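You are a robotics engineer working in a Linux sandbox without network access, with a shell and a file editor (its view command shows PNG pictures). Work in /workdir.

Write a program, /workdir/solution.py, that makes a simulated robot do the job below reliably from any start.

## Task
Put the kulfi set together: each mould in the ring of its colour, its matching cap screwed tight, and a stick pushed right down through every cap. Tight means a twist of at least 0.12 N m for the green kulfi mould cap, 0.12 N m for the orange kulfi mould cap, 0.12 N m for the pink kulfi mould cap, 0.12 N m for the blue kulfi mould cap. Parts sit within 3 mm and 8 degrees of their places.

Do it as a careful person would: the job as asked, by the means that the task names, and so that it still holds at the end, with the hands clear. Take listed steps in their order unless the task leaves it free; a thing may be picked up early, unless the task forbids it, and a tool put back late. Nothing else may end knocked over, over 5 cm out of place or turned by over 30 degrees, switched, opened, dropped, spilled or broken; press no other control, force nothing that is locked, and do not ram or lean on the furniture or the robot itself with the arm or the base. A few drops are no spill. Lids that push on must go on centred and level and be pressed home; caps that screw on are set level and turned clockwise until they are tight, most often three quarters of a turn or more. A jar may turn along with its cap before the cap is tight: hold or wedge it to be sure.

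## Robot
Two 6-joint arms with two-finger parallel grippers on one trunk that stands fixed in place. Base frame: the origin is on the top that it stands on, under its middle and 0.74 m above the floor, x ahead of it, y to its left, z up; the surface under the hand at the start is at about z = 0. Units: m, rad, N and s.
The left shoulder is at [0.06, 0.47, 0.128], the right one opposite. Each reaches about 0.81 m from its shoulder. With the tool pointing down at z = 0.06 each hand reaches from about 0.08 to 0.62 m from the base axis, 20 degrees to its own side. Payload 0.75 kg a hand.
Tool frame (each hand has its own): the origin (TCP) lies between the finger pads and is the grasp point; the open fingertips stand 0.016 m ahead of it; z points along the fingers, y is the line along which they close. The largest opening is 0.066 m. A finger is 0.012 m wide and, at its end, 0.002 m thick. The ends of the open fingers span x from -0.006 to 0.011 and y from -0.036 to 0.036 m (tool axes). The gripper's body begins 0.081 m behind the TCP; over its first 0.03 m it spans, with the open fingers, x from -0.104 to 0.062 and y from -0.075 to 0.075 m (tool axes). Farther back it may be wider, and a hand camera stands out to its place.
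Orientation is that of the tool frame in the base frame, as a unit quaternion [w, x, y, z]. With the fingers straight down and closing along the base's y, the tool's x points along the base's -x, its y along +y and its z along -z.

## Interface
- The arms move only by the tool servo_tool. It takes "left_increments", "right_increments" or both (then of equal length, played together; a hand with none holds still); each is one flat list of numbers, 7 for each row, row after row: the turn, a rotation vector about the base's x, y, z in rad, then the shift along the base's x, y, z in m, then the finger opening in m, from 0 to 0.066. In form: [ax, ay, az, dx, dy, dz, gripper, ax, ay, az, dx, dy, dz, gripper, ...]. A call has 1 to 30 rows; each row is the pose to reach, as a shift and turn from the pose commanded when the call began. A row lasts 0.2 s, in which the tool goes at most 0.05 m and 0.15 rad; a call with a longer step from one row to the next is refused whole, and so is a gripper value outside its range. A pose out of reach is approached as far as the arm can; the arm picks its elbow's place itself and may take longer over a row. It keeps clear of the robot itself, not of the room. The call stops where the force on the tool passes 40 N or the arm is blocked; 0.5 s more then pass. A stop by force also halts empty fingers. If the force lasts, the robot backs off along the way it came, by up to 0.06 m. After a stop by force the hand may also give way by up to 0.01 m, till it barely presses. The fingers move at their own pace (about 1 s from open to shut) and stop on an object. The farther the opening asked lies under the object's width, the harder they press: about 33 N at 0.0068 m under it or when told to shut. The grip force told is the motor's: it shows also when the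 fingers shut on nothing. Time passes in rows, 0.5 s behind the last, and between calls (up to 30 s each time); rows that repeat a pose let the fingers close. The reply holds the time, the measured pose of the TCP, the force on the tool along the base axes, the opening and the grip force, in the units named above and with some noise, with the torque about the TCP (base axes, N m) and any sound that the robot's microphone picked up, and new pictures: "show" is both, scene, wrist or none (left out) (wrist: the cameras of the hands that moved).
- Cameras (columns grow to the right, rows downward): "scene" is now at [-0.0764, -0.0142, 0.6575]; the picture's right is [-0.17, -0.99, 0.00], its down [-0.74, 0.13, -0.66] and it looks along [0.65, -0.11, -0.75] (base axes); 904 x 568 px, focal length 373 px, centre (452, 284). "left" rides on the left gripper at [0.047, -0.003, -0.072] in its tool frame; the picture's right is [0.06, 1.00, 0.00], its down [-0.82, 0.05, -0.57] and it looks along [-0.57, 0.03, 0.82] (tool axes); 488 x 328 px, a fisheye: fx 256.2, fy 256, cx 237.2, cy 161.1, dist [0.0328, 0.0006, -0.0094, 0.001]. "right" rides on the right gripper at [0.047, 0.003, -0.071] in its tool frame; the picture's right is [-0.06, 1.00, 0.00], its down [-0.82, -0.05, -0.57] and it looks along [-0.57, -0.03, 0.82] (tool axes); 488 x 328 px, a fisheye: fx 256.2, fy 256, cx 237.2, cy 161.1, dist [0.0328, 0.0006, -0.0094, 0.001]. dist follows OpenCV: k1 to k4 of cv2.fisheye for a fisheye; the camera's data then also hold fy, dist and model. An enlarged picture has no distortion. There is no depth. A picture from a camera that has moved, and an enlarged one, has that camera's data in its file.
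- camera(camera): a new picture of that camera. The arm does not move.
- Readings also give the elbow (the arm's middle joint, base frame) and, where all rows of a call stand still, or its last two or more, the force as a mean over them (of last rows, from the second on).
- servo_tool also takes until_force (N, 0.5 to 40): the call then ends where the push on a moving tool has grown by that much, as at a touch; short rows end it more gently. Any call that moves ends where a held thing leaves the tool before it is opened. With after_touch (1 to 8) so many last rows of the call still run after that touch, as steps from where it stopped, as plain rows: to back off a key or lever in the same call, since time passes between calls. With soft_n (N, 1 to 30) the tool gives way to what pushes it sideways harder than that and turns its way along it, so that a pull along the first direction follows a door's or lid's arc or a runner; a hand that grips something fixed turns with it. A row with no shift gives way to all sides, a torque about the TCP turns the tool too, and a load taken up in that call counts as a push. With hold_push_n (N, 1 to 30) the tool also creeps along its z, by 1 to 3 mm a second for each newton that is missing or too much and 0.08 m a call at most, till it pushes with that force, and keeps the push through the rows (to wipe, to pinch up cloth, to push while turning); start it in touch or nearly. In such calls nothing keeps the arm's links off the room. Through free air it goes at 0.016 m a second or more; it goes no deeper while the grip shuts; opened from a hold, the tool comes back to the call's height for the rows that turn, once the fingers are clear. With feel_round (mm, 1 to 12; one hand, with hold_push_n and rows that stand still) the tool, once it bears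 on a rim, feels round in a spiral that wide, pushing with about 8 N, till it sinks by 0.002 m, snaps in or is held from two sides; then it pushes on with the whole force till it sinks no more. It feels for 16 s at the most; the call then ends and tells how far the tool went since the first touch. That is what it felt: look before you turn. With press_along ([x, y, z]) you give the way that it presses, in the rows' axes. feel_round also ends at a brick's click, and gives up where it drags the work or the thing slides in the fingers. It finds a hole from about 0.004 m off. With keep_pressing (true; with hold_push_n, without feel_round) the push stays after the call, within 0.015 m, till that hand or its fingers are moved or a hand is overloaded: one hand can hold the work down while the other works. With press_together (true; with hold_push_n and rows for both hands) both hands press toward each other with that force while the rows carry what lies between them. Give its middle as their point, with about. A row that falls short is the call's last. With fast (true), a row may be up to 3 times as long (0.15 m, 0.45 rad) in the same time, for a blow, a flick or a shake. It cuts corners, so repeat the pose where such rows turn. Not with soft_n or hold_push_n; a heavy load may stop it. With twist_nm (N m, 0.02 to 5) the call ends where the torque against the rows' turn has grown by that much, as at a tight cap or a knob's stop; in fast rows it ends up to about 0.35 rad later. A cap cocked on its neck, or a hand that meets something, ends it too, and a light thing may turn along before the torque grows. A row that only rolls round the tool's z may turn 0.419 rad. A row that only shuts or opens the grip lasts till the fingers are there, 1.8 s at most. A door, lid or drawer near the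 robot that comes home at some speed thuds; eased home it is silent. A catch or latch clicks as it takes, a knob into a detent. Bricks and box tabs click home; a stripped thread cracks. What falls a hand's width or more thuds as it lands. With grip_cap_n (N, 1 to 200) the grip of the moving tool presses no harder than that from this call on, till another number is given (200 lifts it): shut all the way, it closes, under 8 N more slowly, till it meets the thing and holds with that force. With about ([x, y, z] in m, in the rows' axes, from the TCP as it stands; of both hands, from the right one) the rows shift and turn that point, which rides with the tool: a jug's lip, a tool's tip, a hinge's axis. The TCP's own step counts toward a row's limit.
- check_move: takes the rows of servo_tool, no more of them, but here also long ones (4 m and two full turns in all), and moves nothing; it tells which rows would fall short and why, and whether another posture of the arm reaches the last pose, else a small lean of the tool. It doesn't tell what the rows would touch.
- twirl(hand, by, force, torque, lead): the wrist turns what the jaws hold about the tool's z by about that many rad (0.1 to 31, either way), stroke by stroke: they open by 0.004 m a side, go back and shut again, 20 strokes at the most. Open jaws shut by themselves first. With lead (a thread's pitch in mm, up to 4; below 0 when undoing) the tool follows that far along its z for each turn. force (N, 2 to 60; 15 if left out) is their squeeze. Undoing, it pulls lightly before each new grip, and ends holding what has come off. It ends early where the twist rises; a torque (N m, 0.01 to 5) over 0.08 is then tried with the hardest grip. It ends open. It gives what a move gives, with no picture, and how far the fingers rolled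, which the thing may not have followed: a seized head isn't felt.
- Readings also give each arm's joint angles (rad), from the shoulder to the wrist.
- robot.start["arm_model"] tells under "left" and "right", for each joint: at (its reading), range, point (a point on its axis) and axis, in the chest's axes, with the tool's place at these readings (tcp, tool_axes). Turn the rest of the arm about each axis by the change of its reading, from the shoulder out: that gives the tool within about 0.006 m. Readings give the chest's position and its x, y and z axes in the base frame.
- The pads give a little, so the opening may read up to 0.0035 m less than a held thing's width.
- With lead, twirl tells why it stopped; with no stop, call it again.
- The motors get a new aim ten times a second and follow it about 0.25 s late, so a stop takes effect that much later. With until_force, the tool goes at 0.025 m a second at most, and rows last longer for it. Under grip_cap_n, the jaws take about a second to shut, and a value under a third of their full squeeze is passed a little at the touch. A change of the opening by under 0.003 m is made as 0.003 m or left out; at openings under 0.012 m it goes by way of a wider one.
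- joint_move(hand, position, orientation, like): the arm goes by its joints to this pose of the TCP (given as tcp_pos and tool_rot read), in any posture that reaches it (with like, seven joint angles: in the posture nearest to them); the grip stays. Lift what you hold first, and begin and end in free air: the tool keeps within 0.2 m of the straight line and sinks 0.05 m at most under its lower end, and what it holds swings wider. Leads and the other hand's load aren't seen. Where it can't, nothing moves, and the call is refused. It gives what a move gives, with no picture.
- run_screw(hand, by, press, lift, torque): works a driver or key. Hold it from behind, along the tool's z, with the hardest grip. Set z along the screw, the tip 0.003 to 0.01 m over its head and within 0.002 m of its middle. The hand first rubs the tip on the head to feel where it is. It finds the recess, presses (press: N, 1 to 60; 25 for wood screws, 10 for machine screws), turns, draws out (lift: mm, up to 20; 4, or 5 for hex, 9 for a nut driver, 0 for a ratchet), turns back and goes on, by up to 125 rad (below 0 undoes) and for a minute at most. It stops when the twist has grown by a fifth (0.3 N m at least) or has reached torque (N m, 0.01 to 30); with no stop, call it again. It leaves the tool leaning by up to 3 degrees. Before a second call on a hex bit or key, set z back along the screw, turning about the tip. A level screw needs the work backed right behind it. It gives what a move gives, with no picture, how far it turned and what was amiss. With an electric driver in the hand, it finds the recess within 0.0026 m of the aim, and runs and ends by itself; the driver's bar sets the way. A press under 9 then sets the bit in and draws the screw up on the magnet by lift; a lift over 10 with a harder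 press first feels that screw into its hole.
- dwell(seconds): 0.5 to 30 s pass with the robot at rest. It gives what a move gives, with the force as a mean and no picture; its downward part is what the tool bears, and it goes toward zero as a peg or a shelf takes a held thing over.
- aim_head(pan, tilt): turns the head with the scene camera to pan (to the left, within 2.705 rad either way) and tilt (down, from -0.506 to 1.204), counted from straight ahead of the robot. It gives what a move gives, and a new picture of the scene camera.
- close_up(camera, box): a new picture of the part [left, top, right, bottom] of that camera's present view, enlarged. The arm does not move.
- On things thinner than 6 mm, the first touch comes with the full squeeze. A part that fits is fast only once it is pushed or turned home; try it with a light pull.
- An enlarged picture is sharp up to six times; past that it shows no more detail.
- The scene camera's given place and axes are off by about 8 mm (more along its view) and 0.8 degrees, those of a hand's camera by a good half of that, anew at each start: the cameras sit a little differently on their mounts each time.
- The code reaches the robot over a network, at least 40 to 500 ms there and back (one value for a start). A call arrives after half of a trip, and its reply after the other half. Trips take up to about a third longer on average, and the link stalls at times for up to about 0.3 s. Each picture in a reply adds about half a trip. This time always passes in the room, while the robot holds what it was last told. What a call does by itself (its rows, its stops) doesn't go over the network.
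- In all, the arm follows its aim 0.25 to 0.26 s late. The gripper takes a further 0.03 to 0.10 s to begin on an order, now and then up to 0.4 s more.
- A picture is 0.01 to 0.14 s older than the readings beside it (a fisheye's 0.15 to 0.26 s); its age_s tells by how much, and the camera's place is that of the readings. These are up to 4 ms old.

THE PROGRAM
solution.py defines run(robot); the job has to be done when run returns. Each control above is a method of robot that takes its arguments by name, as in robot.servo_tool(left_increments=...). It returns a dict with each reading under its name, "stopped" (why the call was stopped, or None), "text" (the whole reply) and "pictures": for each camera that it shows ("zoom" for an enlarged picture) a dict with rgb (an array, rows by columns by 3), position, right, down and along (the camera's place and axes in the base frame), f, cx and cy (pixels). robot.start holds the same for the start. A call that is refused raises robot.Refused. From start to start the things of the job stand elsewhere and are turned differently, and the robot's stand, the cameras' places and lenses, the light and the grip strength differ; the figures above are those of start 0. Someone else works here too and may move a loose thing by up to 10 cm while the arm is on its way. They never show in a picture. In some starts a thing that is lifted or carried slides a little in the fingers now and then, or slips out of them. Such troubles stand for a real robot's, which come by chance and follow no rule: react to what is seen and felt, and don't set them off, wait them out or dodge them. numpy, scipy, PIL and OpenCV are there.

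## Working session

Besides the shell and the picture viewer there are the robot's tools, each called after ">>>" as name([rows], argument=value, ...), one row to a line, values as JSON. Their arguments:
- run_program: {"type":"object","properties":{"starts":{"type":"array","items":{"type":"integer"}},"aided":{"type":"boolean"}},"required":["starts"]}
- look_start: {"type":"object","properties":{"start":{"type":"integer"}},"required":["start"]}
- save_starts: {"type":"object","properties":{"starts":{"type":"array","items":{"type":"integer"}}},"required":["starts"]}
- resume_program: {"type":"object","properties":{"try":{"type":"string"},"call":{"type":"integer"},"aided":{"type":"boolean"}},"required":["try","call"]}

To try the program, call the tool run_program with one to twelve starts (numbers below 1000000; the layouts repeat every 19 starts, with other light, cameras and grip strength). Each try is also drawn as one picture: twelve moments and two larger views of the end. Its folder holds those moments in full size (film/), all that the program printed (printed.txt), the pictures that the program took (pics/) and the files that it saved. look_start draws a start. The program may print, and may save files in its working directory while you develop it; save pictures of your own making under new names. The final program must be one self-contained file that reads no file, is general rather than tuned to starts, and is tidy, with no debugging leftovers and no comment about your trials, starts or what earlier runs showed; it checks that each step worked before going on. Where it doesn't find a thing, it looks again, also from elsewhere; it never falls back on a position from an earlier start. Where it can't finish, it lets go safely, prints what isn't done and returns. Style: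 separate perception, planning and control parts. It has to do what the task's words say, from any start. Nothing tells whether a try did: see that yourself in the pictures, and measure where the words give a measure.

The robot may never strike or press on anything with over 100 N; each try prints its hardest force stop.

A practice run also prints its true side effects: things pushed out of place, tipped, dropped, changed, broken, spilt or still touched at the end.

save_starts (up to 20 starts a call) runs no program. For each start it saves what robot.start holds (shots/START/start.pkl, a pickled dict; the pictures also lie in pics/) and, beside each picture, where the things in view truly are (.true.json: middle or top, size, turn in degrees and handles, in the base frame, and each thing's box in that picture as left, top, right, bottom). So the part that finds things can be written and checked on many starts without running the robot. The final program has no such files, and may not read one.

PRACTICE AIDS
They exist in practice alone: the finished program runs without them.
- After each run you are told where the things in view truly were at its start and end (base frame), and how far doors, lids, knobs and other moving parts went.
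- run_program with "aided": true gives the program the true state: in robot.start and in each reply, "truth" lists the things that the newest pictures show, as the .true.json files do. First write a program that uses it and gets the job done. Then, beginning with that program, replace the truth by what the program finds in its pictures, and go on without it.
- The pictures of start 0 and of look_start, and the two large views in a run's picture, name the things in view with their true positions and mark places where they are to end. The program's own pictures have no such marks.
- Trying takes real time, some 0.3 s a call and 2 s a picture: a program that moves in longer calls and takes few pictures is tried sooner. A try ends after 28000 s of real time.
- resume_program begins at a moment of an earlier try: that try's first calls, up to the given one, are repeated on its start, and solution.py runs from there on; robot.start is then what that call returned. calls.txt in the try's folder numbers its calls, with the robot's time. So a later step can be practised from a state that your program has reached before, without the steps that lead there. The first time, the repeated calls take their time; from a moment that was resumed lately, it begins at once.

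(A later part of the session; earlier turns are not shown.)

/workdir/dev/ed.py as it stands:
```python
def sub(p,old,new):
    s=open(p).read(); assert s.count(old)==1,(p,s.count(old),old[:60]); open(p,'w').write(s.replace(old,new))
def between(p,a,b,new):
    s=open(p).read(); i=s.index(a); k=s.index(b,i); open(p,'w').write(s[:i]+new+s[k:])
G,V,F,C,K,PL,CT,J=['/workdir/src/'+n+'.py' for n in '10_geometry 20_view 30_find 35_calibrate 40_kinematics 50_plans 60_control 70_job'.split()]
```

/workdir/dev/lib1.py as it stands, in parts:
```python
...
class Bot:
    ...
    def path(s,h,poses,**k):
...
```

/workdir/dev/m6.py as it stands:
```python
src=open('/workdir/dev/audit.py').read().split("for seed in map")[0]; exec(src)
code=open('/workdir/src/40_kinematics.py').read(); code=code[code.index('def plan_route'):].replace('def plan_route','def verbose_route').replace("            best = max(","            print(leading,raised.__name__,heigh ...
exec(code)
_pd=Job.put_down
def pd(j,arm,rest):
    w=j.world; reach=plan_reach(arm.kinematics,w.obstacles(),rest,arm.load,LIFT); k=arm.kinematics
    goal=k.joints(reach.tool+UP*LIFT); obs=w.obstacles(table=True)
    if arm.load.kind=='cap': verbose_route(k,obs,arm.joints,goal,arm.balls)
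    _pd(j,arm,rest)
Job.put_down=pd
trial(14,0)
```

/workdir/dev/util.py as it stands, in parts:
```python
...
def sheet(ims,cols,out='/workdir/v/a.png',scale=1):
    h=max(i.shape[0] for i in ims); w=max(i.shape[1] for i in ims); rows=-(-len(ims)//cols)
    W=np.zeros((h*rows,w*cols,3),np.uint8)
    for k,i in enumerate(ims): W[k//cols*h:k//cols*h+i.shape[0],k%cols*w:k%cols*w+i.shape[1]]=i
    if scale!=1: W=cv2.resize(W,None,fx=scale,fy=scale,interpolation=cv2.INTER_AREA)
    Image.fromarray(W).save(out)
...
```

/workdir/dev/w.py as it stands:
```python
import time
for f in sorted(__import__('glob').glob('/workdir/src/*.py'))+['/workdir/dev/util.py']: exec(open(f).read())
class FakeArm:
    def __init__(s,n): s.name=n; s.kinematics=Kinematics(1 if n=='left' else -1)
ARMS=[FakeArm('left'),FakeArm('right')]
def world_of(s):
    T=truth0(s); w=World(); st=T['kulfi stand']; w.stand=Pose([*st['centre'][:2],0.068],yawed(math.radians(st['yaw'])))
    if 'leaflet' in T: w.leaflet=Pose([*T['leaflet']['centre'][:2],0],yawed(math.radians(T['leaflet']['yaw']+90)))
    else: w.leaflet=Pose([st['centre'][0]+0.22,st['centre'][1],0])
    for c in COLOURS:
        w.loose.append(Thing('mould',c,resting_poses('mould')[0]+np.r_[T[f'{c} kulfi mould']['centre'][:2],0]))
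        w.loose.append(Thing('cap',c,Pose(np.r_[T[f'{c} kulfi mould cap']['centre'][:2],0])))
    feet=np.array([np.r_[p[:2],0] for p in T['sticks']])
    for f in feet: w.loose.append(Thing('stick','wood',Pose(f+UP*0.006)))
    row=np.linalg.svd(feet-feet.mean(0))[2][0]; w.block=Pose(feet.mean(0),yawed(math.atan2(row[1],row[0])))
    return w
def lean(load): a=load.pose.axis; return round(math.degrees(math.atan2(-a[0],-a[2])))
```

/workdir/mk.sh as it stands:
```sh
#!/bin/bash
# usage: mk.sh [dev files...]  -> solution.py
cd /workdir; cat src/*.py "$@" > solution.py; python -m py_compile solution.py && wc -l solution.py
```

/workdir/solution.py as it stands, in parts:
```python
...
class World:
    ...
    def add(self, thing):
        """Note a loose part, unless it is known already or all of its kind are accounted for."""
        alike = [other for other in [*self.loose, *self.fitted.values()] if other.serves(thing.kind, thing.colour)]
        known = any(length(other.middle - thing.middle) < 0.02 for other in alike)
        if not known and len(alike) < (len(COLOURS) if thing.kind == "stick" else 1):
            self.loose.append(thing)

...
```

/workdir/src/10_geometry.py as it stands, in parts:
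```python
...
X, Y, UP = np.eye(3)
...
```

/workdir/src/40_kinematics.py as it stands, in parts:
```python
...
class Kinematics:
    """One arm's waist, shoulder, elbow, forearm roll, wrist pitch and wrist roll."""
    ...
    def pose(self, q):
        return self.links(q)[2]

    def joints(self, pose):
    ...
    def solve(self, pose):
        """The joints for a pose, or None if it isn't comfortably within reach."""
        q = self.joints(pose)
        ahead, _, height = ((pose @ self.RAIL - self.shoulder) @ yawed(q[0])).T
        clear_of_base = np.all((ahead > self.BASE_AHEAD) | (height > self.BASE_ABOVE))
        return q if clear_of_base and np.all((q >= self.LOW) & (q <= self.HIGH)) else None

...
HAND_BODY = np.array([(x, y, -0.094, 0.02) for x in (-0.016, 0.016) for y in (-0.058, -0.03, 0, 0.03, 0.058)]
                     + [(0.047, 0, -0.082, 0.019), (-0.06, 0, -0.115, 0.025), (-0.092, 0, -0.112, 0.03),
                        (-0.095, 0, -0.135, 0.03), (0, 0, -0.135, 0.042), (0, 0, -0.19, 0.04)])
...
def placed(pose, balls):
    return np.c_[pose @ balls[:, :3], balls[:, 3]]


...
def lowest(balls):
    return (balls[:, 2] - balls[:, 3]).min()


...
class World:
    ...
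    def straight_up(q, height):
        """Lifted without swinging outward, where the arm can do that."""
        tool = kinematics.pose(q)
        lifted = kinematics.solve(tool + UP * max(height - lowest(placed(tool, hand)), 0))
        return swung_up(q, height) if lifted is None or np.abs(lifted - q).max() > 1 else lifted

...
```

```bash
cd /workdir && cat > /tmp/d.py <<'EOF'
exec(open('/workdir/dev/w.py').read())
k=Kinematics(1); q=np.array([-1.4599,0.6994,1.055,0,1.3872,1.3326]); t=k.pose(q); print(t.p,t.axis)
for r in (0.03,0.06,0.09,0.115,0.15): print(r,k.joints(t+UP*r),k.solve(t+UP*r) is not None, placed(t+UP*r,HAND_BODY)[13])
EOF
python /tmp/d.py
```

```text
[ 0.1191 -0.0603  0.0645] [-0.  0. -1.]
0.03 [-1.4599  0.6807  0.9876 -0.      1.4733  1.3326] True [ 0.0298 -0.0928  0.2295  0.03  ]
0.06 [-1.4599  0.6735  0.9003 -0.      1.5678  1.3326] True [ 0.0298 -0.0928  0.2595  0.03  ]
0.09 [-1.4599  0.6816  0.7856 -0.      1.6744  1.3326] True [ 0.0298 -0.0928  0.2895  0.03  ]
0.115 [-1.4599  0.707   0.6555 -0.      1.7791  1.3326] True [ 0.0298 -0.0928  0.3145  0.03  ]
0.15 [-1.4599  0.8579  0.245  -0.      2.0387  1.3326] False [ 0.0298 -0.0928  0.3495  0.03  ]
```

```bash
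cd /workdir && cat > /tmp/e.py <<'EOF'
exec(open('/workdir/dev/ed.py').read())
between(K,'''    def straight_up(q, height):''','''    best = (-np.inf, None)''','''    def straight_up(q, height):
        """Lifted without swinging outward, as far as the arm can do that."""
        tool = kinematics.pose(q)
        rise = max(height - lowest(placed(tool, hand)), 0)
        lifts = (kinematics.solve(tool + UP * rise * share) for share in (1, 0.8, 0.6, 0.4))
        return next((lifted for lifted in lifts if lifted is not None and np.abs(lifted - q).max() < 1), q)

''')
EOF
python /tmp/e.py; timeout 200 python dev/m6.py 2>&1 | cut -c1-200 | grep -v swung | head -24
```

```text
(0, 0, 0, 0, 0, 0) straight_up 0 -67 [19, -27, 19]
(0, 0, 0, 0, 0, 0) straight_up 0.16 -23 [19, 17, 19]
(0, 0, 0, 0, 0, 0) straight_up 0.2 -17 [19, 23, 19]
(0, 0, 0, 0, 0, 0) straight_up 0.25 -20 [19, 20, 19]
(0, 0, 0, 0, 0, 0) straight_up 0.31 -5 [19, 35, 19]
(0, 0, 0, 0, 0, 0) straight_up 0.37 -58 [19, -18, 19]
14 0 {3: 68, 't': 1.0} undone [] [] {}
```

```bash
cd /workdir && (nohup python dev/audit.py 'range(0,19,2)' 0 > /tmp/a0.txt 2>&1 &); (nohup python dev/audit.py 'range(1,19,2)' 0 > /tmp/a1.txt 2>&1 &); ./mk.sh && python - <<'EOF'
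import ast,re
s=open('/workdir/solution.py').read(); t=ast.parse(s)
names=set()
for n in ast.walk(t):
    if isinstance(n,(ast.FunctionDef,ast.ClassDef)): names.add(n.name)
    if isinstance(n,ast.Name) and isinstance(n.ctx,ast.Store): names.add(n.id)
    if isinstance(n,ast.Attribute) and isinstance(n.ctx,ast.Store): names.add(n.attr)
    if isinstance(n,(ast.Import,ast.ImportFrom)): names|={a.asname or a.name for a in n.names}
print([n for n in names if len(re.findall(r'\b'+re.escape(n)+r'\b',s))<2])
print([(i+1,len(l)) for i,l in enumerate(s.split('\n')) if len(l)>122])
print(re.findall(r'.*(?:open\(|pickle|truth|debug|start \d|TODO).*',s))
EOF
python -m pyflakes solution.py 2>&1 | head
```

```text
2149 solution.py
['run', '__str__', '__add__', '__matmul__']
[]
[]
python3.13: No module named pyflakes
```

```bash
cd /workdir && for i in $(seq 1 110); do pgrep -f dev/audit.py >/dev/null || break; sleep 5; done; cat /tmp/a0.txt /tmp/a1.txt | cut -c1-250
```

```text
0 0 {3: 65, 't': 1.3, 4: 1} undone [] [] {}
2 0 {3: 69, 't': 2.1} undone [] [] {}
4 0 {3: 64, 't': 1.9, 4: 2} undone [] [] {}
6 0 {3: 72, 't': 1.3, 4: 1} undone [] [] {}
8 0 {3: 67, 't': 1.4, 4: 1} undone [] [] {}
10 0 {3: 65, 't': 1.6, 4: 3} undone [] [] {}
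12 0 {3: 57, 't': 1.7, 4: 5} undone [] [] {}
14 0 {3: 68, 't': 1.3} undone [] [] {}
16 0 {3: 66, 't': 2.3, 4: 2} undone [] [] {}
18 0 {3: 63, 't': 2.9, 4: 3} undone [] [] {}
1 0 {3: 66, 't': 1.3, 4: 2} undone [] [] {}
3 0 {3: 67, 't': 2.2, 4: 2} undone [] [] {}
5 0 {3: 61, 't': 1.8, 4: 4} undone [] [] {}
7 0 {3: 65, 't': 1.2, 4: 1} undone [] [] {}
9 0 {3: 66, 't': 0.5} undone [] [] {}
11 0 {3: 66, 't': 2.0} undone [] [] {}
13 0 {3: 63, 't': 1.7, 4: 3} undone [] [] {}
15 0 {3: 64, 't': 1.8, 4: 4} undone [] [] {}
17 0 {3: 67, 't': 2.0, 4: 1} undone [] [] {}
```

```bash
cd /workdir && ./mk.sh && cp solution.py dev/solution_batch5.py
```

```text
2149 solution.py
```

>>> run_program(starts=[173,175,176,177,179,180,182,183,184,185,188,189], aided=false)

```text
start 173: the program ran to its end; ended at 1344 s after 735 calls; force stops 1, the hardest at 40 N; side effects: none; picture: runs/035_start173/film.png
truly, at the start (base frame, m): kulfi stand middle [0.371, -0.021, 0.034], turned -96.0 degrees; green kulfi mould middle [0.426, -0.244, 0.051], turned -86.0 degrees; kulfi stick middle [0.22, 0.079, 0.079], turned -111.0 degrees; orange kulfi mould middle [0.458, 0.256, 0.051], turned -107.0 degrees; kulfi stick middle [0.208, 0.046, 0.079], turned -111.0 degrees; pink kulfi mould middle [0.429, 0.377, 0.051], turned -113.0 degrees; kulfi stick middle [0.195, 0.012, 0.079], turned -111.0 degrees; blue kulfi mould middle [0.53, -0.324, 0.051], turned -72.0 degrees; kulfi stick middle [0.182, -0.022, 0.079], turned -111.0 degrees; green kulfi mould cap middle [0.348, 0.298, 0.01], turned -105.0 degrees; orange kulfi mould cap middle [0.233, -0.311, 0.01], turned -48.0 degrees; pink kulfi mould cap middle [0.338, -0.331, 0.01], turned -16.0 degrees; blue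 kulfi mould cap middle [0.261, 0.352, 0.01], turned -168.0 degrees; stick block middle [0.2, 0.031, 0.018], turned -111.0 degrees; leaflet middle [0.614, -0.048, 0.133], turned -104.0 degrees
truly, at the end (base frame, m): kulfi stand middle [0.371, -0.022, 0.034], turned -96.0 degrees; green kulfi mould middle [0.382, 0.099, 0.061], turned -38.0 degrees; kulfi stick middle [0.382, 0.1, 0.087], turned -81.0 degrees; orange kulfi mould middle [0.374, 0.019, 0.061], turned 68.0 degrees; kulfi stick middle [0.373, 0.02, 0.087], turned -92.0 degrees; pink kulfi mould middle [0.367, -0.061, 0.061], turned -90.0 degrees; kulfi stick middle [0.358, -0.141, 0.087], turned -130.0 degrees; blue kulfi mould middle [0.359, -0.141, 0.061], turned -137.0 degrees; kulfi stick middle [0.367, -0.061, 0.087], turned -81.0 degrees; green kulfi mould cap middle [0.382, 0.099, 0.111], turned 81.0 degrees; orange kulfi mould cap middle [0.374, 0.019, 0.111], turned -146.0 degrees; pink kulfi mould cap middle [0.367, -0.061, 0.111], turned 25.0 degrees; blue kulfi mould cap middle [0.359, -0.141, 0.111], turned -117.0 degrees
Setback: stopped in row 6 (right hand): the held thing left the tool; the commanded pose is now the measured one
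Setback: stopped in row 18 (left hand): the force on the tool passed its limit at 40 N (the readings are from after the stop); the commanded pose is now the measured one
The kulfi set is put together

start 175: the program ran to its end; ended at 1793 s after 881 calls; force stops 0; side effects: none; picture: runs/035_start175/film.png
truly, at the start (base frame, m): kulfi stand middle [0.392, -0.071, 0.034], turned -74.0 degrees; green kulfi mould middle [0.483, -0.316, 0.051], turned -87.0 degrees; kulfi stick middle [0.184, 0.02, 0.079], turned -74.0 degrees; orange kulfi mould middle [0.37, 0.183, 0.051], turned -112.0 degrees; kulfi stick middle [0.194, -0.015, 0.079], turned -74.0 degrees; pink kulfi mould middle [0.441, 0.325, 0.051], turned -109.0 degrees; kulfi stick middle [0.204, -0.049, 0.079], turned -74.0 degrees; blue kulfi mould middle [0.405, -0.342, 0.051], turned -116.0 degrees; kulfi stick middle [0.214, -0.084, 0.079], turned -74.0 degrees; green kulfi mould cap middle [0.15, 0.154, 0.01], turned 162.0 degrees; orange kulfi mould cap middle [0.336, -0.488, 0.01], turned -67.0 degrees; pink kulfi mould cap middle [0.236, -0.379, 0.01], turned 59.0 degrees; blue kulfi mould cap middle [0.265, 0.339, 0.01], turned 111.0 degrees; stick block middle [0.196, -0.031, 0.018], turned -74.0 degrees; leaflet middle [0.648, 0.018, 0.133], turned -85.0 degrees
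truly, at the end (base frame, m): kulfi stand middle [0.392, -0.07, 0.034], turned -74.0 degrees; green kulfi mould middle [0.359, 0.047, 0.061], turned -80.0 degrees; kulfi stick middle [0.36, 0.047, 0.087], turned -94.0 degrees; orange kulfi mould middle [0.38, -0.033, 0.061], turned -38.0 degrees; kulfi stick middle [0.404, -0.109, 0.087], turned -104.0 degrees; pink kulfi mould middle [0.404, -0.108, 0.061], turned -26.0 degrees; kulfi stick middle [0.381, -0.032, 0.087], turned 30.0 degrees; blue kulfi mould middle [0.424, -0.185, 0.061], turned -67.0 degrees; kulfi stick middle [0.424, -0.185, 0.087], turned 36.0 degrees; green kulfi mould cap middle [0.359, 0.047, 0.111], turned 128.0 degrees; orange kulfi mould cap middle [0.38, -0.033, 0.111], turned 78.0 degrees; pink kulfi mould cap middle [0.404, -0.108, 0.111], turned 143.0 degrees; blue kulfi mould cap middle [0.424, -0.185, 0.111], turned 155.0 degrees
Setback: the stick is not in the hand as it was
The kulfi set is put together

start 176: the program ran to its end; ended at 1147 s after 661 calls; force stops 0; side effects: none; picture: runs/035_start176/film.png
truly, at the start (base frame, m): kulfi stand middle [0.296, 0.008, 0.034], turned -98.0 degrees; green kulfi mould middle [0.337, -0.23, 0.051], turned -69.0 degrees; kulfi stick middle [0.168, 0.107, 0.079], turned -86.0 degrees; orange kulfi mould middle [0.355, 0.271, 0.051], turned -89.0 degrees; kulfi stick middle [0.171, 0.072, 0.079], turned -86.0 degrees; pink kulfi mould middle [0.302, 0.364, 0.051], turned -88.0 degrees; kulfi stick middle [0.173, 0.036, 0.079], turned -86.0 degrees; blue kulfi mould middle [0.396, -0.329, 0.051], turned -85.0 degrees; kulfi stick middle [0.176, 0.0, 0.079], turned -86.0 degrees; green kulfi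 mould cap middle [0.101, 0.217, 0.01], turned -108.0 degrees; orange kulfi mould cap middle [0.282, -0.386, 0.01], turned -142.0 degrees; pink kulfi mould cap middle [0.172, -0.257, 0.01], turned 9.0 degrees; blue kulfi mould cap middle [0.243, 0.266, 0.01], turned 8.0 degrees
truly, at the end (base frame, m): kulfi stand middle [0.296, 0.008, 0.034], turned -98.0 degrees; green kulfi mould middle [0.313, 0.126, 0.061], turned 73.0 degrees; kulfi stick middle [0.313, 0.127, 0.087], turned -87.0 degrees; orange kulfi mould middle [0.3, 0.046, 0.061], turned 28.0 degrees; kulfi stick middle [0.17, 0.07, 0.079], turned -86.0 degrees; pink kulfi mould middle [0.292, -0.033, 0.061], turned -158.0 degrees; kulfi stick middle [0.173, 0.034, 0.079], turned -86.0 degrees; blue kulfi mould middle [0.142, -0.102, 0.051], turned -85.0 degrees; kulfi stick middle [0.292, -0.034, 0.087], turned -75.0 degrees; green kulfi mould cap middle [0.313, 0.126, 0.111], turned 155.0 degrees; orange kulfi mould cap middle [0.066, 0.151, 0.01], turned 107.0 degrees; pink kulfi mould cap middle [0.292, -0.033, 0.111], turned -26.0 degrees; blue kulfi mould cap middle [0.243, 0.266, 0.01], turned 8.0 degrees
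Setback: the stand is not where it was
Setback: the stand is not where it was
Setback: the stand is not where it was
Setback: the stand is not where it was
Setback: the stand is not where it was
Setback: the stand is not where it was
Setback: the mouth of the orange mould is not in its place
Setback: the mouth of the orange mould is not in its place
Setback: the mouth of the orange mould is not in its place
Setback: the mouth of the orange mould is not in its place
Setback: the mouth of the orange mould is not in its place
Setback: the mouth of the orange mould is not in its place
Not done: the mould at the blue ring
Not done: the cap at the orange ring
Not done: the cap at the blue ring
Not done: the stick at the orange ring
Not done: the stick at the blue ring

start 177: the program ran to its end; ended at 1332 s after 817 calls; force stops 0; side effects: none; picture: runs/035_start177/film.png
truly, at the start (base frame, m): kulfi stand middle [0.38, -0.125, 0.034], turned 66.0 degrees; green kulfi mould middle [0.354, -0.351, 0.051], turned -78.0 degrees; kulfi stick middle [0.181, -0.031, 0.079], turned -93.0 degrees; orange kulfi mould middle [0.377, 0.158, 0.051], turned -64.0 degrees; kulfi stick middle [0.179, -0.067, 0.079], turned -93.0 degrees; pink kulfi mould middle [0.406, 0.25, 0.051], turned -111.0 degrees; kulfi stick middle [0.178, -0.102, 0.079], turned -93.0 degrees; blue kulfi mould middle [0.351, -0.473, 0.051], turned -63.0 degrees; kulfi stick middle [0.176, -0.138, 0.079], turned -93.0 degrees; green kulfi mould cap middle [0.171, 0.115, 0.01], turned -134.0 degrees; orange kulfi mould cap middle [0.197, -0.454, 0.01], turned -11.0 degrees; pink kulfi mould cap middle [0.126, -0.221, 0.01], turned 178.0 degrees; blue kulfi mould cap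 middle [0.261, 0.174, 0.01], turned -139.0 degrees; stick block middle [0.177, -0.083, 0.018], turned -93.0 degrees; leaflet middle [0.614, -0.1, 0.133], turned -90.0 degrees
truly, at the end (base frame, m): kulfi stand middle [0.348, -0.142, 0.034], turned 67.0 degrees; green kulfi mould middle [0.299, -0.252, 0.061], turned -6.0 degrees; kulfi stick middle [0.395, -0.033, 0.087], turned -115.0 degrees; orange kulfi mould middle [0.331, -0.18, 0.061], turned 13.0 degrees; kulfi stick middle [0.363, -0.106, 0.087], turned -101.0 degrees; pink kulfi mould middle [0.363, -0.105, 0.061], turned -135.0 degrees; kulfi stick middle [0.33, -0.181, 0.087], turned -98.0 degrees; blue kulfi mould middle [0.394, -0.032, 0.061], turned 106.0 degrees; kulfi stick middle [0.299, -0.253, 0.087], turned -175.0 degrees; green kulfi mould cap middle [0.299, -0.252, 0.111], turned -88.0 degrees; orange kulfi mould cap middle [0.331, -0.18, 0.111], turned 166.0 degrees; pink kulfi mould cap middle [0.363, -0.105, 0.111], turned 110.0 degrees; blue kulfi mould cap middle [0.394, -0.032, 0.111], turned 139.0 degrees
The kulfi set is put together

start 179: the program ran to its end; ended at 1339 s after 795 calls; force stops 1, the hardest at 40 N; side effects: none; picture: runs/035_start179/film.png
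truly, at the start (base frame, m): kulfi stand middle [0.429, -0.084, 0.034], turned -108.0 degrees; green kulfi mould middle [0.332, -0.343, 0.051], turned -67.0 degrees; kulfi stick middle [0.26, 0.016, 0.079], turned -117.0 degrees; orange kulfi mould middle [0.376, 0.159, 0.051], turned -101.0 degrees; kulfi stick middle [0.243, -0.016, 0.079], turned -117.0 degrees; pink kulfi mould middle [0.427, 0.244, 0.051], turned -59.0 degrees; kulfi stick middle [0.227, -0.048, 0.079], turned -117.0 degrees; blue kulfi mould middle [0.387, -0.433, 0.051], turned -93.0 degrees; kulfi stick middle [0.21, -0.08, 0.079], turned -117.0 degrees; green kulfi mould cap middle [0.178, 0.117, 0.01], turned 172.0 degrees; orange kulfi mould cap middle [0.294, -0.442, 0.01], turned 59.0 degrees; pink kulfi mould cap middle [0.213, -0.17, 0.01], turned 139.0 degrees; blue kulfi mould cap middle [0.152, 0.275, 0.01], turned 175.0 degrees; stick block middle [0.234, -0.03, 0.018], turned -117.0 degrees; leaflet middle [0.657, -0.1, 0.133], turned -90.0 degrees
truly, at the end (base frame, m): kulfi stand middle [0.399, -0.068, 0.034], turned -97.0 degrees; green kulfi mould middle [0.414, 0.053, 0.061], turned -159.0 degrees; kulfi stick middle [0.413, 0.054, 0.087], turned -88.0 degrees; orange kulfi mould middle [0.403, -0.028, 0.061], turned -153.0 degrees; kulfi stick middle [0.384, -0.189, 0.087], turned -144.0 degrees; pink kulfi mould middle [0.394, -0.106, 0.061], turned -158.0 degrees; kulfi stick middle [0.393, -0.107, 0.087], turned -101.0 degrees; blue kulfi mould middle [0.385, -0.187, 0.061], turned -28.0 degrees; kulfi stick middle [0.403, -0.028, 0.087], turned -159.0 degrees; green kulfi mould cap middle [0.414, 0.053, 0.111], turned -59.0 degrees; orange kulfi mould cap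 middle [0.403, -0.028, 0.111], turned 155.0 degrees; pink kulfi mould cap middle [0.394, -0.106, 0.111], turned 151.0 degrees; blue kulfi mould cap middle [0.385, -0.187, 0.111], turned 163.0 degrees
Setback: stopped in row 6 (right hand): the held thing left the tool; the commanded pose is now the measured one
Setback: stopped in row 1 (right hand): the force on the tool passed its limit at 40 N (the readings are from after the stop); the commanded pose is now the measured one
The kulfi set is put together

start 180: the program ran to its end; ended at 1329 s after 708 calls; force stops 0; side effects: none; picture: runs/035_start180/film.png
truly, at the start (base frame, m): kulfi stand middle [0.344, -0.114, 0.034], turned -97.0 degrees; green kulfi mould middle [0.326, -0.342, 0.051], turned -80.0 degrees; kulfi stick middle [0.219, -0.148, 0.079], turned -92.0 degrees; orange kulfi mould middle [0.411, 0.158, 0.051], turned -113.0 degrees; kulfi stick middle [0.218, -0.184, 0.079], turned -92.0 degrees; pink kulfi mould middle [0.386, 0.284, 0.051], turned -102.0 degrees; kulfi stick middle [0.217, -0.22, 0.079], turned -92.0 degrees; blue kulfi mould middle [0.4, -0.41, 0.051], turned -97.0 degrees; kulfi stick middle [0.216, -0.256, 0.079], turned -92.0 degrees; green kulfi mould cap middle [0.152, 0.148, 0.01], turned -155.0 degrees; orange kulfi mould cap middle [0.314, -0.47, 0.01], turned 28.0 degrees; pink kulfi mould cap middle [0.084, -0.23, 0.01], turned -87.0 degrees; blue kulfi mould cap middle [0.312, 0.212, 0.01], turned -107.0 degrees; stick block middle [0.215, -0.2, 0.018], turned -92.0 degrees; leaflet middle [0.573, -0.233, 0.133], turned -98.0 degrees
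truly, at the end (base frame, m): kulfi stand middle [0.344, -0.114, 0.034], turned -97.0 degrees; green kulfi mould middle [0.357, 0.004, 0.061], turned -106.0 degrees; kulfi stick middle [0.327, -0.234, 0.087], turned -103.0 degrees; orange kulfi mould middle [0.347, -0.073, 0.061], turned -135.0 degrees; kulfi stick middle [0.339, -0.155, 0.087], turned -162.0 degrees; pink kulfi mould middle [0.339, -0.154, 0.061], turned -131.0 degrees; kulfi stick middle [0.346, -0.074, 0.087], turned -151.0 degrees; blue kulfi mould middle [0.328, -0.234, 0.061], turned -130.0 degrees; kulfi stick middle [0.356, 0.004, 0.087], turned -82.0 degrees; green kulfi mould cap middle [0.357, 0.004, 0.111], turned -105.0 degrees; orange kulfi mould cap middle [0.347, -0.073, 0.111], turned 83.0 degrees; pink kulfi mould cap middle [0.339, -0.154, 0.111], turned -128.0 degrees; blue kulfi mould cap middle [0.328, -0.234, 0.111], turned 162.0 degrees; stick block middle [0.215, -0.204, 0.018], turned -92.0 degrees; leaflet middle [0.573, -0.233, 0.133], turned -98.0 degrees
The kulfi set is put together

start 182: the program ran to its end; ended at 1186 s after 734 calls; force stops 0; side effects: none; picture: runs/035_start182/film.png
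truly, at the start (base frame, m): kulfi stand middle [0.346, -0.108, 0.034], turned -99.0 degrees; green kulfi mould middle [0.379, -0.336, 0.051], turned -90.0 degrees; kulfi stick middle [0.162, -0.021, 0.079], turned -94.0 degrees; orange kulfi mould middle [0.428, 0.138, 0.051], turned -59.0 degrees; kulfi stick middle [0.16, -0.057, 0.079], turned -94.0 degrees; pink kulfi mould middle [0.389, 0.214, 0.051], turned -101.0 degrees; kulfi stick middle [0.158, -0.093, 0.079], turned -94.0 degrees; blue kulfi mould middle [0.384, -0.444, 0.051], turned -51.0 degrees; kulfi stick middle [0.155, -0.129, 0.079], turned -94.0 degrees; green kulfi mould cap middle [0.268, 0.12, 0.01], turned -92.0 degrees; orange kulfi mould cap middle [0.253, -0.452, 0.01], turned 101.0 degrees; pink kulfi mould cap middle [0.208, -0.324, 0.01], turned 136.0 degrees; blue kulfi mould cap middle [0.23, 0.318, 0.01], turned -52.0 degrees; leaflet middle [0.567, -0.138, 0.133], turned -92.0 degrees; stick block middle [0.157, -0.073, 0.018], turned -94.0 degrees
truly, at the end (base frame, m): kulfi stand middle [0.346, -0.108, 0.034], turned -99.0 degrees; green kulfi mould middle [0.366, 0.012, 0.061], turned -101.0 degrees; kulfi stick middle [0.326, -0.226, 0.087], turned -140.0 degrees; orange kulfi mould middle [0.353, -0.069, 0.061], turned -55.0 degrees; kulfi stick middle [0.339, -0.147, 0.087], turned -98.0 degrees; pink kulfi mould middle [0.34, -0.146, 0.061], turned 15.0 degrees; kulfi stick middle [0.353, -0.07, 0.087], turned -33.0 degrees; blue kulfi mould middle [0.327, -0.225, 0.061], turned 72.0 degrees; kulfi stick middle [0.365, 0.011, 0.087], turned -83.0 degrees; green kulfi mould cap middle [0.366, 0.012, 0.111], turned -22.0 degrees; orange kulfi mould cap middle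 [0.353, -0.069, 0.111], turned 138.0 degrees; pink kulfi mould cap middle [0.34, -0.146, 0.111], turned 105.0 degrees; blue kulfi mould cap middle [0.327, -0.225, 0.111], turned 82.0 degrees
The kulfi set is put together

start 183: the program ran to its end; ended at 1101 s after 681 calls; force stops 0; side effects: none; picture: runs/035_start183/film.png
truly, at the start (base frame, m): kulfi stand middle [0.25, 0.0, 0.034], turned -90.0 degrees; green kulfi mould middle [0.309, -0.265, 0.051], turned -78.0 degrees; kulfi stick middle [0.121, 0.063, 0.079], turned -96.0 degrees; orange kulfi mould middle [0.331, 0.263, 0.051], turned -117.0 degrees; kulfi stick middle [0.117, 0.027, 0.079], turned -96.0 degrees; pink kulfi mould middle [0.276, 0.388, 0.051], turned -85.0 degrees; kulfi stick middle [0.114, -0.008, 0.079], turned -96.0 degrees; blue kulfi mould middle [0.419, -0.282, 0.051], turned -99.0 degrees; kulfi stick middle [0.11, -0.044, 0.079], turned -96.0 degrees; green kulfi mould cap middle [0.031, 0.158, 0.01], turned -46.0 degrees; orange kulfi mould cap middle [0.218, -0.352, 0.01], turned 170.0 degrees; pink kulfi mould cap middle [0.15, -0.227, 0.01], turned -155.0 degrees; blue kulfi mould cap middle [0.128, 0.202, 0.01], turned -69.0 degrees
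truly, at the end (base frame, m): kulfi stand middle [0.25, 0.001, 0.034], turned -90.0 degrees; green kulfi mould middle [0.25, 0.121, 0.061], turned 129.0 degrees; kulfi stick middle [0.25, 0.121, 0.087], turned -97.0 degrees; orange kulfi mould middle [0.248, 0.043, 0.061], turned -31.0 degrees; kulfi stick middle [0.248, 0.043, 0.087], turned -106.0 degrees; pink kulfi mould middle [0.249, -0.039, 0.061], turned 164.0 degrees; kulfi stick middle [0.249, -0.12, 0.087], turned -78.0 degrees; blue kulfi mould middle [0.25, -0.119, 0.061], turned 95.0 degrees; kulfi stick middle [0.249, -0.039, 0.087], turned -147.0 degrees; green kulfi mould cap middle [0.25, 0.121, 0.111], turned -78.0 degrees; orange kulfi mould cap middle [0.248, 0.043, 0.111], turned -72.0 degrees; pink kulfi mould cap middle [0.249, -0.039, 0.111], turned 118.0 degrees; blue kulfi mould cap middle [0.25, -0.119, 0.111], turned -140.0 degrees
The kulfi set is put together

start 184: the program ran to its end; ended at 1303 s after 748 calls; force stops 0; side effects: none; picture: runs/035_start184/film.png
truly, at the start (base frame, m): kulfi stand middle [0.339, -0.061, 0.034], turned -76.0 degrees; green kulfi mould middle [0.347, -0.289, 0.051], turned -89.0 degrees; kulfi stick middle [0.176, 0.008, 0.079], turned -103.0 degrees; orange kulfi mould middle [0.408, 0.168, 0.051], turned -73.0 degrees; kulfi stick middle [0.168, -0.027, 0.079], turned -103.0 degrees; pink kulfi mould middle [0.412, 0.305, 0.051], turned -62.0 degrees; kulfi stick middle [0.16, -0.062, 0.079], turned -103.0 degrees; blue kulfi mould middle [0.463, -0.375, 0.051], turned -74.0 degrees; kulfi stick middle [0.152, -0.097, 0.079], turned -103.0 degrees; green kulfi mould cap middle [0.125, 0.165, 0.01], turned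 -68.0 degrees; orange kulfi mould cap middle [0.312, -0.526, 0.01], turned 158.0 degrees; pink kulfi mould cap middle [0.118, -0.264, 0.01], turned -115.0 degrees; blue kulfi mould cap middle [0.231, 0.277, 0.01], turned 22.0 degrees; stick block middle [0.162, -0.042, 0.018], turned -103.0 degrees; leaflet middle [0.58, -0.057, 0.133], turned -86.0 degrees
truly, at the end (base frame, m): kulfi stand middle [0.339, -0.062, 0.034], turned -76.0 degrees; green kulfi mould middle [0.31, 0.056, 0.061], turned 13.0 degrees; kulfi stick middle [0.31, 0.057, 0.087], turned -93.0 degrees; orange kulfi mould middle [0.33, -0.021, 0.061], turned -128.0 degrees; kulfi stick middle [0.366, -0.179, 0.087], turned -134.0 degrees; pink kulfi mould middle [0.348, -0.1, 0.061], turned 63.0 degrees; kulfi stick middle [0.348, -0.1, 0.087], turned -158.0 degrees; blue kulfi mould middle [0.366, -0.178, 0.061], turned -131.0 degrees; kulfi stick middle [0.33, -0.022, 0.087], turned -154.0 degrees; green kulfi mould cap middle [0.31, 0.056, 0.111], turned 118.0 degrees; orange kulfi mould cap middle [0.33, -0.021, 0.111], turned -147.0 degrees; pink kulfi mould cap middle [0.348, -0.1, 0.111], turned -92.0 degrees; blue kulfi mould cap middle [0.366, -0.178, 0.111], turned -88.0 degrees
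The kulfi set is put together

start 185: the program ran to its end; ended at 1307 s after 785 calls; force stops 0; side effects: none; picture: runs/035_start185/film.png
truly, at the start (base frame, m): kulfi stand middle [0.386, -0.109, 0.034], turned -98.0 degrees; green kulfi mould middle [0.44, -0.34, 0.051], turned -123.0 degrees; kulfi stick middle [0.201, 0.024, 0.079], turned -78.0 degrees; orange kulfi mould middle [0.302, 0.123, 0.051], turned -104.0 degrees; kulfi stick middle [0.208, -0.011, 0.079], turned -78.0 degrees; pink kulfi mould middle [0.312, 0.255, 0.051], turned -94.0 degrees; kulfi stick middle [0.216, -0.046, 0.079], turned -78.0 degrees; blue kulfi mould middle [0.431, -0.444, 0.051], turned -74.0 degrees; kulfi stick middle [0.223, -0.082, 0.079], turned -78.0 degrees; green kulfi mould cap middle [0.214, 0.14, 0.01], turned 64.0 degrees; orange kulfi mould cap middle [0.314, -0.493, 0.01], turned -131.0 degrees; pink kulfi mould cap middle [0.162, -0.239, 0.01], turned 4.0 degrees; blue kulfi mould cap middle [0.236, 0.276, 0.01], turned 30.0 degrees; stick block middle [0.21, -0.027, 0.018], turned -78.0 degrees; leaflet middle [0.61, -0.085, 0.133], turned -90.0 degrees
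truly, at the end (base frame, m): kulfi stand middle [0.372, -0.094, 0.034], turned -93.0 degrees; green kulfi mould middle [0.378, 0.026, 0.061], turned -166.0 degrees; kulfi stick middle [0.378, 0.026, 0.087], turned -89.0 degrees; orange kulfi mould middle [0.373, -0.055, 0.061], turned 168.0 degrees; kulfi stick middle [0.364, -0.214, 0.087], turned -105.0 degrees; pink kulfi mould middle [0.369, -0.136, 0.061], turned -111.0 degrees; kulfi stick middle [0.368, -0.137, 0.087], turned -98.0 degrees; blue kulfi mould middle [0.365, -0.213, 0.061], turned 173.0 degrees; kulfi stick middle [0.372, -0.056, 0.087], turned -88.0 degrees; green kulfi mould cap middle [0.378, 0.026, 0.111], turned 45.0 degrees; orange kulfi mould cap middle [0.373, -0.055, 0.111], turned -94.0 degrees; pink kulfi mould cap middle [0.369, -0.136, 0.111], turned -156.0 degrees; blue kulfi mould cap middle [0.365, -0.213, 0.111], turned 26.0 degrees
Setback: the blue cap is not where it was
The kulfi set is put together

start 188: the program ran to its end; ended at 1185 s after 718 calls; force stops 0; side effects: none; picture: runs/035_start188/film.png
truly, at the start (base frame, m): kulfi stand middle [0.377, -0.054, 0.034], turned -100.0 degrees; green kulfi mould middle [0.395, -0.29, 0.051], turned -121.0 degrees; kulfi stick middle [0.226, -0.028, 0.079], turned -92.0 degrees; orange kulfi mould middle [0.451, 0.215, 0.051], turned -122.0 degrees; kulfi stick middle [0.225, -0.064, 0.079], turned -92.0 degrees; pink kulfi mould middle [0.419, 0.295, 0.051], turned -103.0 degrees; kulfi stick middle [0.224, -0.1, 0.079], turned -92.0 degrees; blue kulfi mould middle [0.443, -0.381, 0.051], turned -54.0 degrees; kulfi stick middle [0.223, -0.136, 0.079], turned -92.0 degrees; green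 kulfi mould cap middle [0.245, 0.212, 0.01], turned -104.0 degrees; orange kulfi mould cap middle [0.183, -0.374, 0.01], turned -136.0 degrees; pink kulfi mould cap middle [0.232, -0.209, 0.01], turned -46.0 degrees; blue kulfi mould cap middle [0.313, 0.292, 0.01], turned -15.0 degrees; stick block middle [0.223, -0.08, 0.018], turned -92.0 degrees; leaflet middle [0.625, -0.102, 0.133], turned -80.0 degrees
truly, at the end (base frame, m): kulfi stand middle [0.378, -0.054, 0.034], turned -101.0 degrees; green kulfi mould middle [0.398, 0.065, 0.061], turned -67.0 degrees; kulfi stick middle [0.398, 0.066, 0.087], turned -85.0 degrees; orange kulfi mould middle [0.386, -0.014, 0.061], turned 89.0 degrees; kulfi stick middle [0.353, -0.174, 0.087], turned -111.0 degrees; pink kulfi mould middle [0.37, -0.095, 0.061], turned 61.0 degrees; kulfi stick middle [0.369, -0.095, 0.087], turned -96.0 degrees; blue kulfi mould middle [0.355, -0.173, 0.061], turned -88.0 degrees; kulfi stick middle [0.385, -0.015, 0.087], turned -90.0 degrees; green kulfi mould cap middle [0.398, 0.065, 0.111], turned -61.0 degrees; orange kulfi mould cap middle [0.386, -0.014, 0.111], turned -42.0 degrees; pink kulfi mould cap middle [0.37, -0.095, 0.111], turned 136.0 degrees; blue kulfi mould cap middle [0.355, -0.173, 0.111], turned 102.0 degrees
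The kulfi set is put together

start 189: the program ran to its end; ended at 1417 s after 741 calls; force stops 0; side effects: none; picture: runs/035_start189/film.png
truly, at the start (base frame, m): kulfi stand middle [0.276, -0.062, 0.034], turned -93.0 degrees; green kulfi mould middle [0.323, -0.296, 0.051], turned -115.0 degrees; kulfi stick middle [0.159, 0.005, 0.079], turned -107.0 degrees; orange kulfi mould middle [0.339, 0.172, 0.051], turned -111.0 degrees; kulfi stick middle [0.149, -0.029, 0.079], turned -107.0 degrees; pink kulfi mould middle [0.36, 0.301, 0.051], turned -97.0 degrees; kulfi stick middle [0.139, -0.064, 0.079], turned -107.0 degrees; blue kulfi mould middle [0.441, -0.385, 0.051], turned -123.0 degrees; kulfi stick middle [0.128, -0.098, 0.079], turned -107.0 degrees; green kulfi mould cap middle [0.102, 0.095, 0.01], turned 93.0 degrees; orange kulfi mould cap middle [0.244, -0.305, 0.01], turned 103.0 degrees; pink kulfi mould cap middle [0.138, -0.19, 0.01], turned -8.0 degrees; blue kulfi mould cap middle [0.175, 0.264, 0.01], turned -17.0 degrees; leaflet middle [0.553, -0.016, 0.133], turned -91.0 degrees; stick block middle [0.142, -0.044, 0.018], turned -107.0 degrees
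truly, at the end (base frame, m): kulfi stand middle [0.276, -0.063, 0.034], turned -93.0 degrees; green kulfi mould middle [0.285, 0.056, 0.061], turned 158.0 degrees; kulfi stick middle [0.284, 0.057, 0.087], turned -97.0 degrees; orange kulfi mould middle [0.277, -0.024, 0.061], turned 29.0 degrees; kulfi stick middle [0.267, -0.183, 0.087], turned -125.0 degrees; pink kulfi mould middle [0.272, -0.103, 0.061], turned -22.0 degrees; kulfi stick middle [0.271, -0.104, 0.087], turned -84.0 degrees; blue kulfi mould middle [0.267, -0.183, 0.061], turned -58.0 degrees; kulfi stick middle [0.278, -0.025, 0.087], turned -86.0 degrees; green kulfi mould cap middle [0.285, 0.056, 0.111], turned 53.0 degrees; orange kulfi mould cap middle [0.277, -0.024, 0.111], turned -120.0 degrees; pink kulfi mould cap middle [0.272, -0.103, 0.111], turned -71.0 degrees; blue kulfi mould cap middle [0.267, -0.183, 0.111], turned -104.0 degrees
The kulfi set is put together
```

```bash
cd /workdir && ls runs/035_start176 runs/035_start176/pics | head -40; ls runs/035_start176/pics/*.png | wc -l; awk '{print $4}' runs/035_start176/calls.txt | sort | uniq -c; cat dev/s.py
```

```text
runs/035_start176:
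calls.txt
film
film.png
pics
printed.txt
solution.py

runs/035_start176/pics:
000_left.json
000_left.png
000_right.json
000_right.png
000_scene.json
000_scene.png
006_scene.json
006_scene.png
007_scene.json
007_scene.png
008_scene.json
008_scene.png
009_zoom.json
009_zoom.png
015_left.json
015_left.png
020_left.json
020_left.png
025_left.json
025_left.png
030_left.json
030_left.png
038_right.json
038_right.png
043_right.json
043_right.png
048_right.json
048_right.png
053_right.json
053_right.png
058_right.json
142
      1 aim_head
    111 camera
     27 close_up
    104 dwell
    100 joint_move
    318 servo_tool
import sys
exec(open('/workdir/dev/w.py').read())
d=sys.argv[1]; L,P=run_log(d); ims=[]
for c in map(int,sys.argv[2:]):
    k=min(P,key=lambda i:abs(i-c)); im=np.array(Image.open(P[k]).convert('RGB'))
    s=488/im.shape[1]; im=cv2.resize(im,None,fx=s,fy=s,interpolation=cv2.INTER_AREA)[:328]
    cv2.putText(im,f'{k} {os.path.basename(P[k])}',(4,14),0,0.5,(255,255,0),1); ims.append(im)
sheet(ims,3)
```

View /workdir/runs/035_start176/film.png

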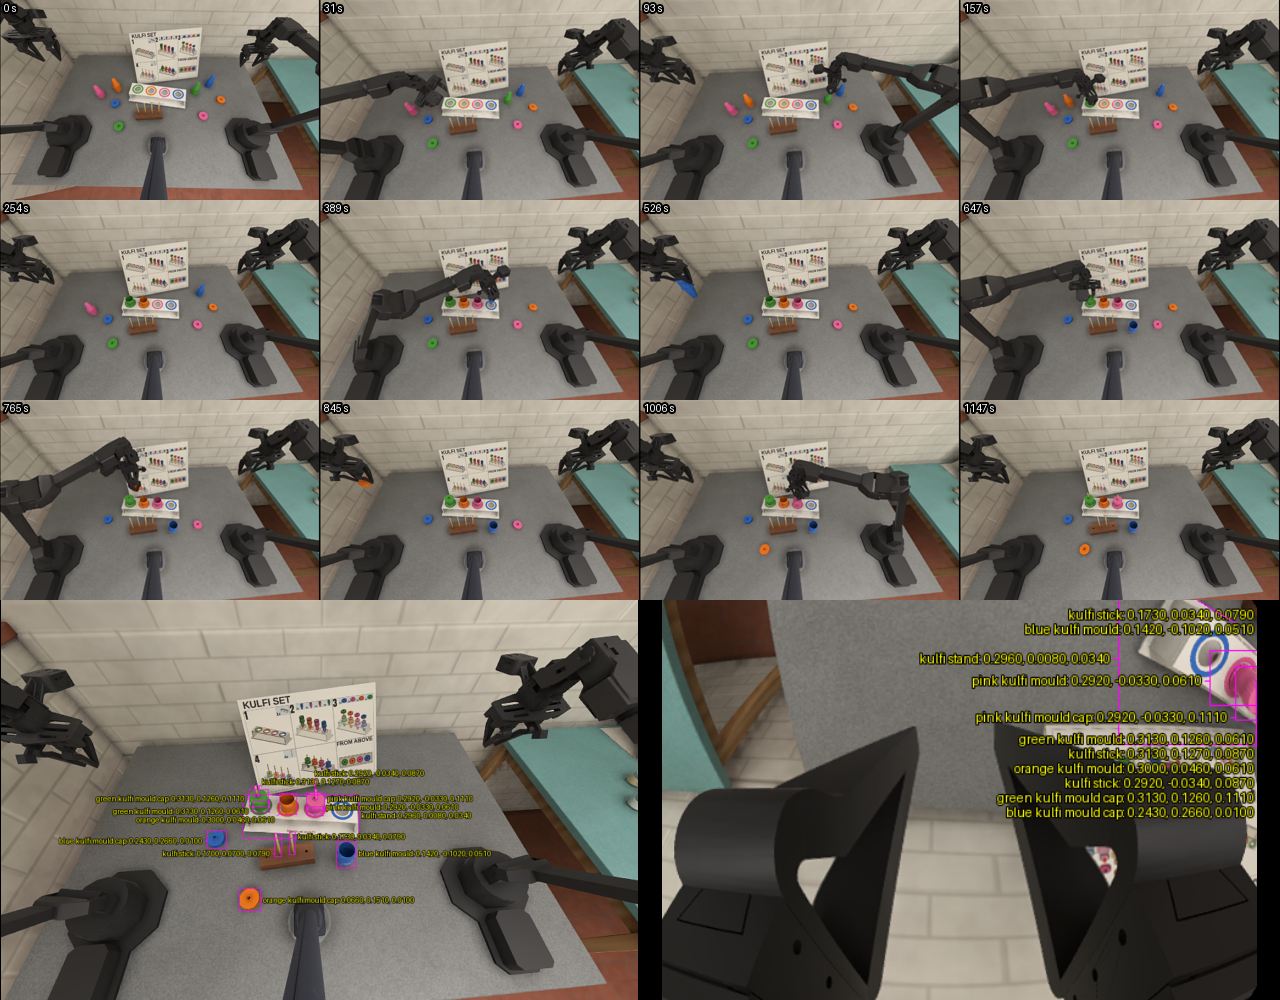

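```bash
cd /workdir && ls runs/035_start176/pics/*.png | sed 's/.*\///' | tr '\n' ' '; echo; grep -n "camera\|close_up" runs/035_start176/calls.txt | awk '$2>370 && $2<480 || $2>690 && $2<800' | tr '\n' ';' | cut -c1-1500
```

```text
000_left.png 000_right.png 000_scene.png 006_scene.png 007_scene.png 008_scene.png 009_zoom.png 015_left.png 020_left.png 025_left.png 030_left.png 038_right.png 043_right.png 048_right.png 053_right.png 058_right.png 062_zoom.png 063_scene.png 068_right.png 072_right.png 079_right.png 084_right.png 089_left.png 092_left.png 102_left.png 109_left.png 119_zoom.png 120_scene.png 124_left.png 128_left.png 134_left.png 138_left.png 144_right.png 147_right.png 154_right.png 162_right.png 174_zoom.png 175_scene.png 179_left.png 182_left.png 188_left.png 192_left.png 197_right.png 200_right.png 206_right.png 213_right.png 226_zoom.png 227_scene.png 231_right.png 234_right.png 241_right.png 245_right.png 249_left.png 253_left.png 259_left.png 266_left.png 273_left.png 274_zoom.png 275_scene.png 279_left.png 287_left.png 288_zoom.png 289_scene.png 293_left.png 301_left.png 302_zoom.png 303_scene.png 307_left.png 314_left.png 315_zoom.png 316_scene.png 320_left.png 327_left.png 328_zoom.png 329_scene.png 333_left.png 340_left.png 341_zoom.png 342_scene.png 350_zoom.png 351_scene.png 355_left.png 358_left.png 364_left.png 370_left.png 375_left.png 429_zoom.png 430_scene.png 434_right.png 437_right.png 442_right.png 446_right.png 457_left.png 460_left.png 465_left.png 471_left.png 478_left.png 479_zoom.png 480_scene.png 484_left.png 491_left.png 492_zoom.png 493_scene.png 497_left.png 504_left.png 505_zoom.png 506_scene.png 510_left.png 517_left.png 518_zoom.png 519_scene.png 523_left.png 530_left.png 531_zoom.png 532_scene.png 536_left.png 543_left.png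 544_zoom.png 545_scene.png 553_zoom.png 554_scene.png 558_right.png 561_right.png 567_right.png 571_right.png 576_right.png 632_zoom.png 633_scene.png 638_left.png 641_left.png 646_left.png 650_zoom.png 653_zoom.png 669_zoom.png 670_scene.png 675_right.png 678_right.png 684_right.png 688_zoom.png 691_zoom.png 704_zoom.png 705_scene.png 
225:225 377.8 s camera;231:231 391.6 s camera;238:238 403.6 s camera;239:239 403.9 s close_up;240:240 404.9 s camera;244:244 416.2 s camera;251:251 428.2 s camera;252:252 428.5 s close_up;253:253 429.4 s camera;257:257 440.8 s camera;264:264 453.0 s camera;265:265 453.3 s close_up;266:266 454.3 s camera;270:270 464.8 s camera;277:277 476.9 s camera;278:278 477.1 s close_up;279:279 478.1 s camera;393:393 699.1 s camera;396:396 702.4 s camera;401:401 709.0 s camera;405:405 720.4 s camera;415:415 745.1 s camera;418:418 748.4 s camera;423:423 755.0 s camera;428:428 766.0 s camera;435:435 777.9 s camera;436:436 778.1 s close_up;437:437 779.3 s camera;441:441 788.5 s camera;
```

```bash
cd /workdir && cat > dev/p.py <<'EOF'
import sys,glob
exec(open('/workdir/dev/w.py').read())
d=sys.argv[1]; ims=[]
for c in sys.argv[2:]:
    f=glob.glob(f'{d}/pics/{int(c):03d}_*.png')[0]; im=np.array(Image.open(f).convert('RGB'))
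    s=650/im.shape[1]; im=cv2.resize(im,None,fx=s,fy=s,interpolation=cv2.INTER_CUBIC if s>1 else cv2.INTER_AREA)[:437]
    cv2.putText(im,os.path.basename(f),(4,14),0,0.5,(255,255,0),1); ims.append(im)
sheet(ims,3 if len(ims)>4 else 2)
EOF
python dev/p.py runs/035_start176 266 279 370 471 484 479
```

```text
(no output)
```

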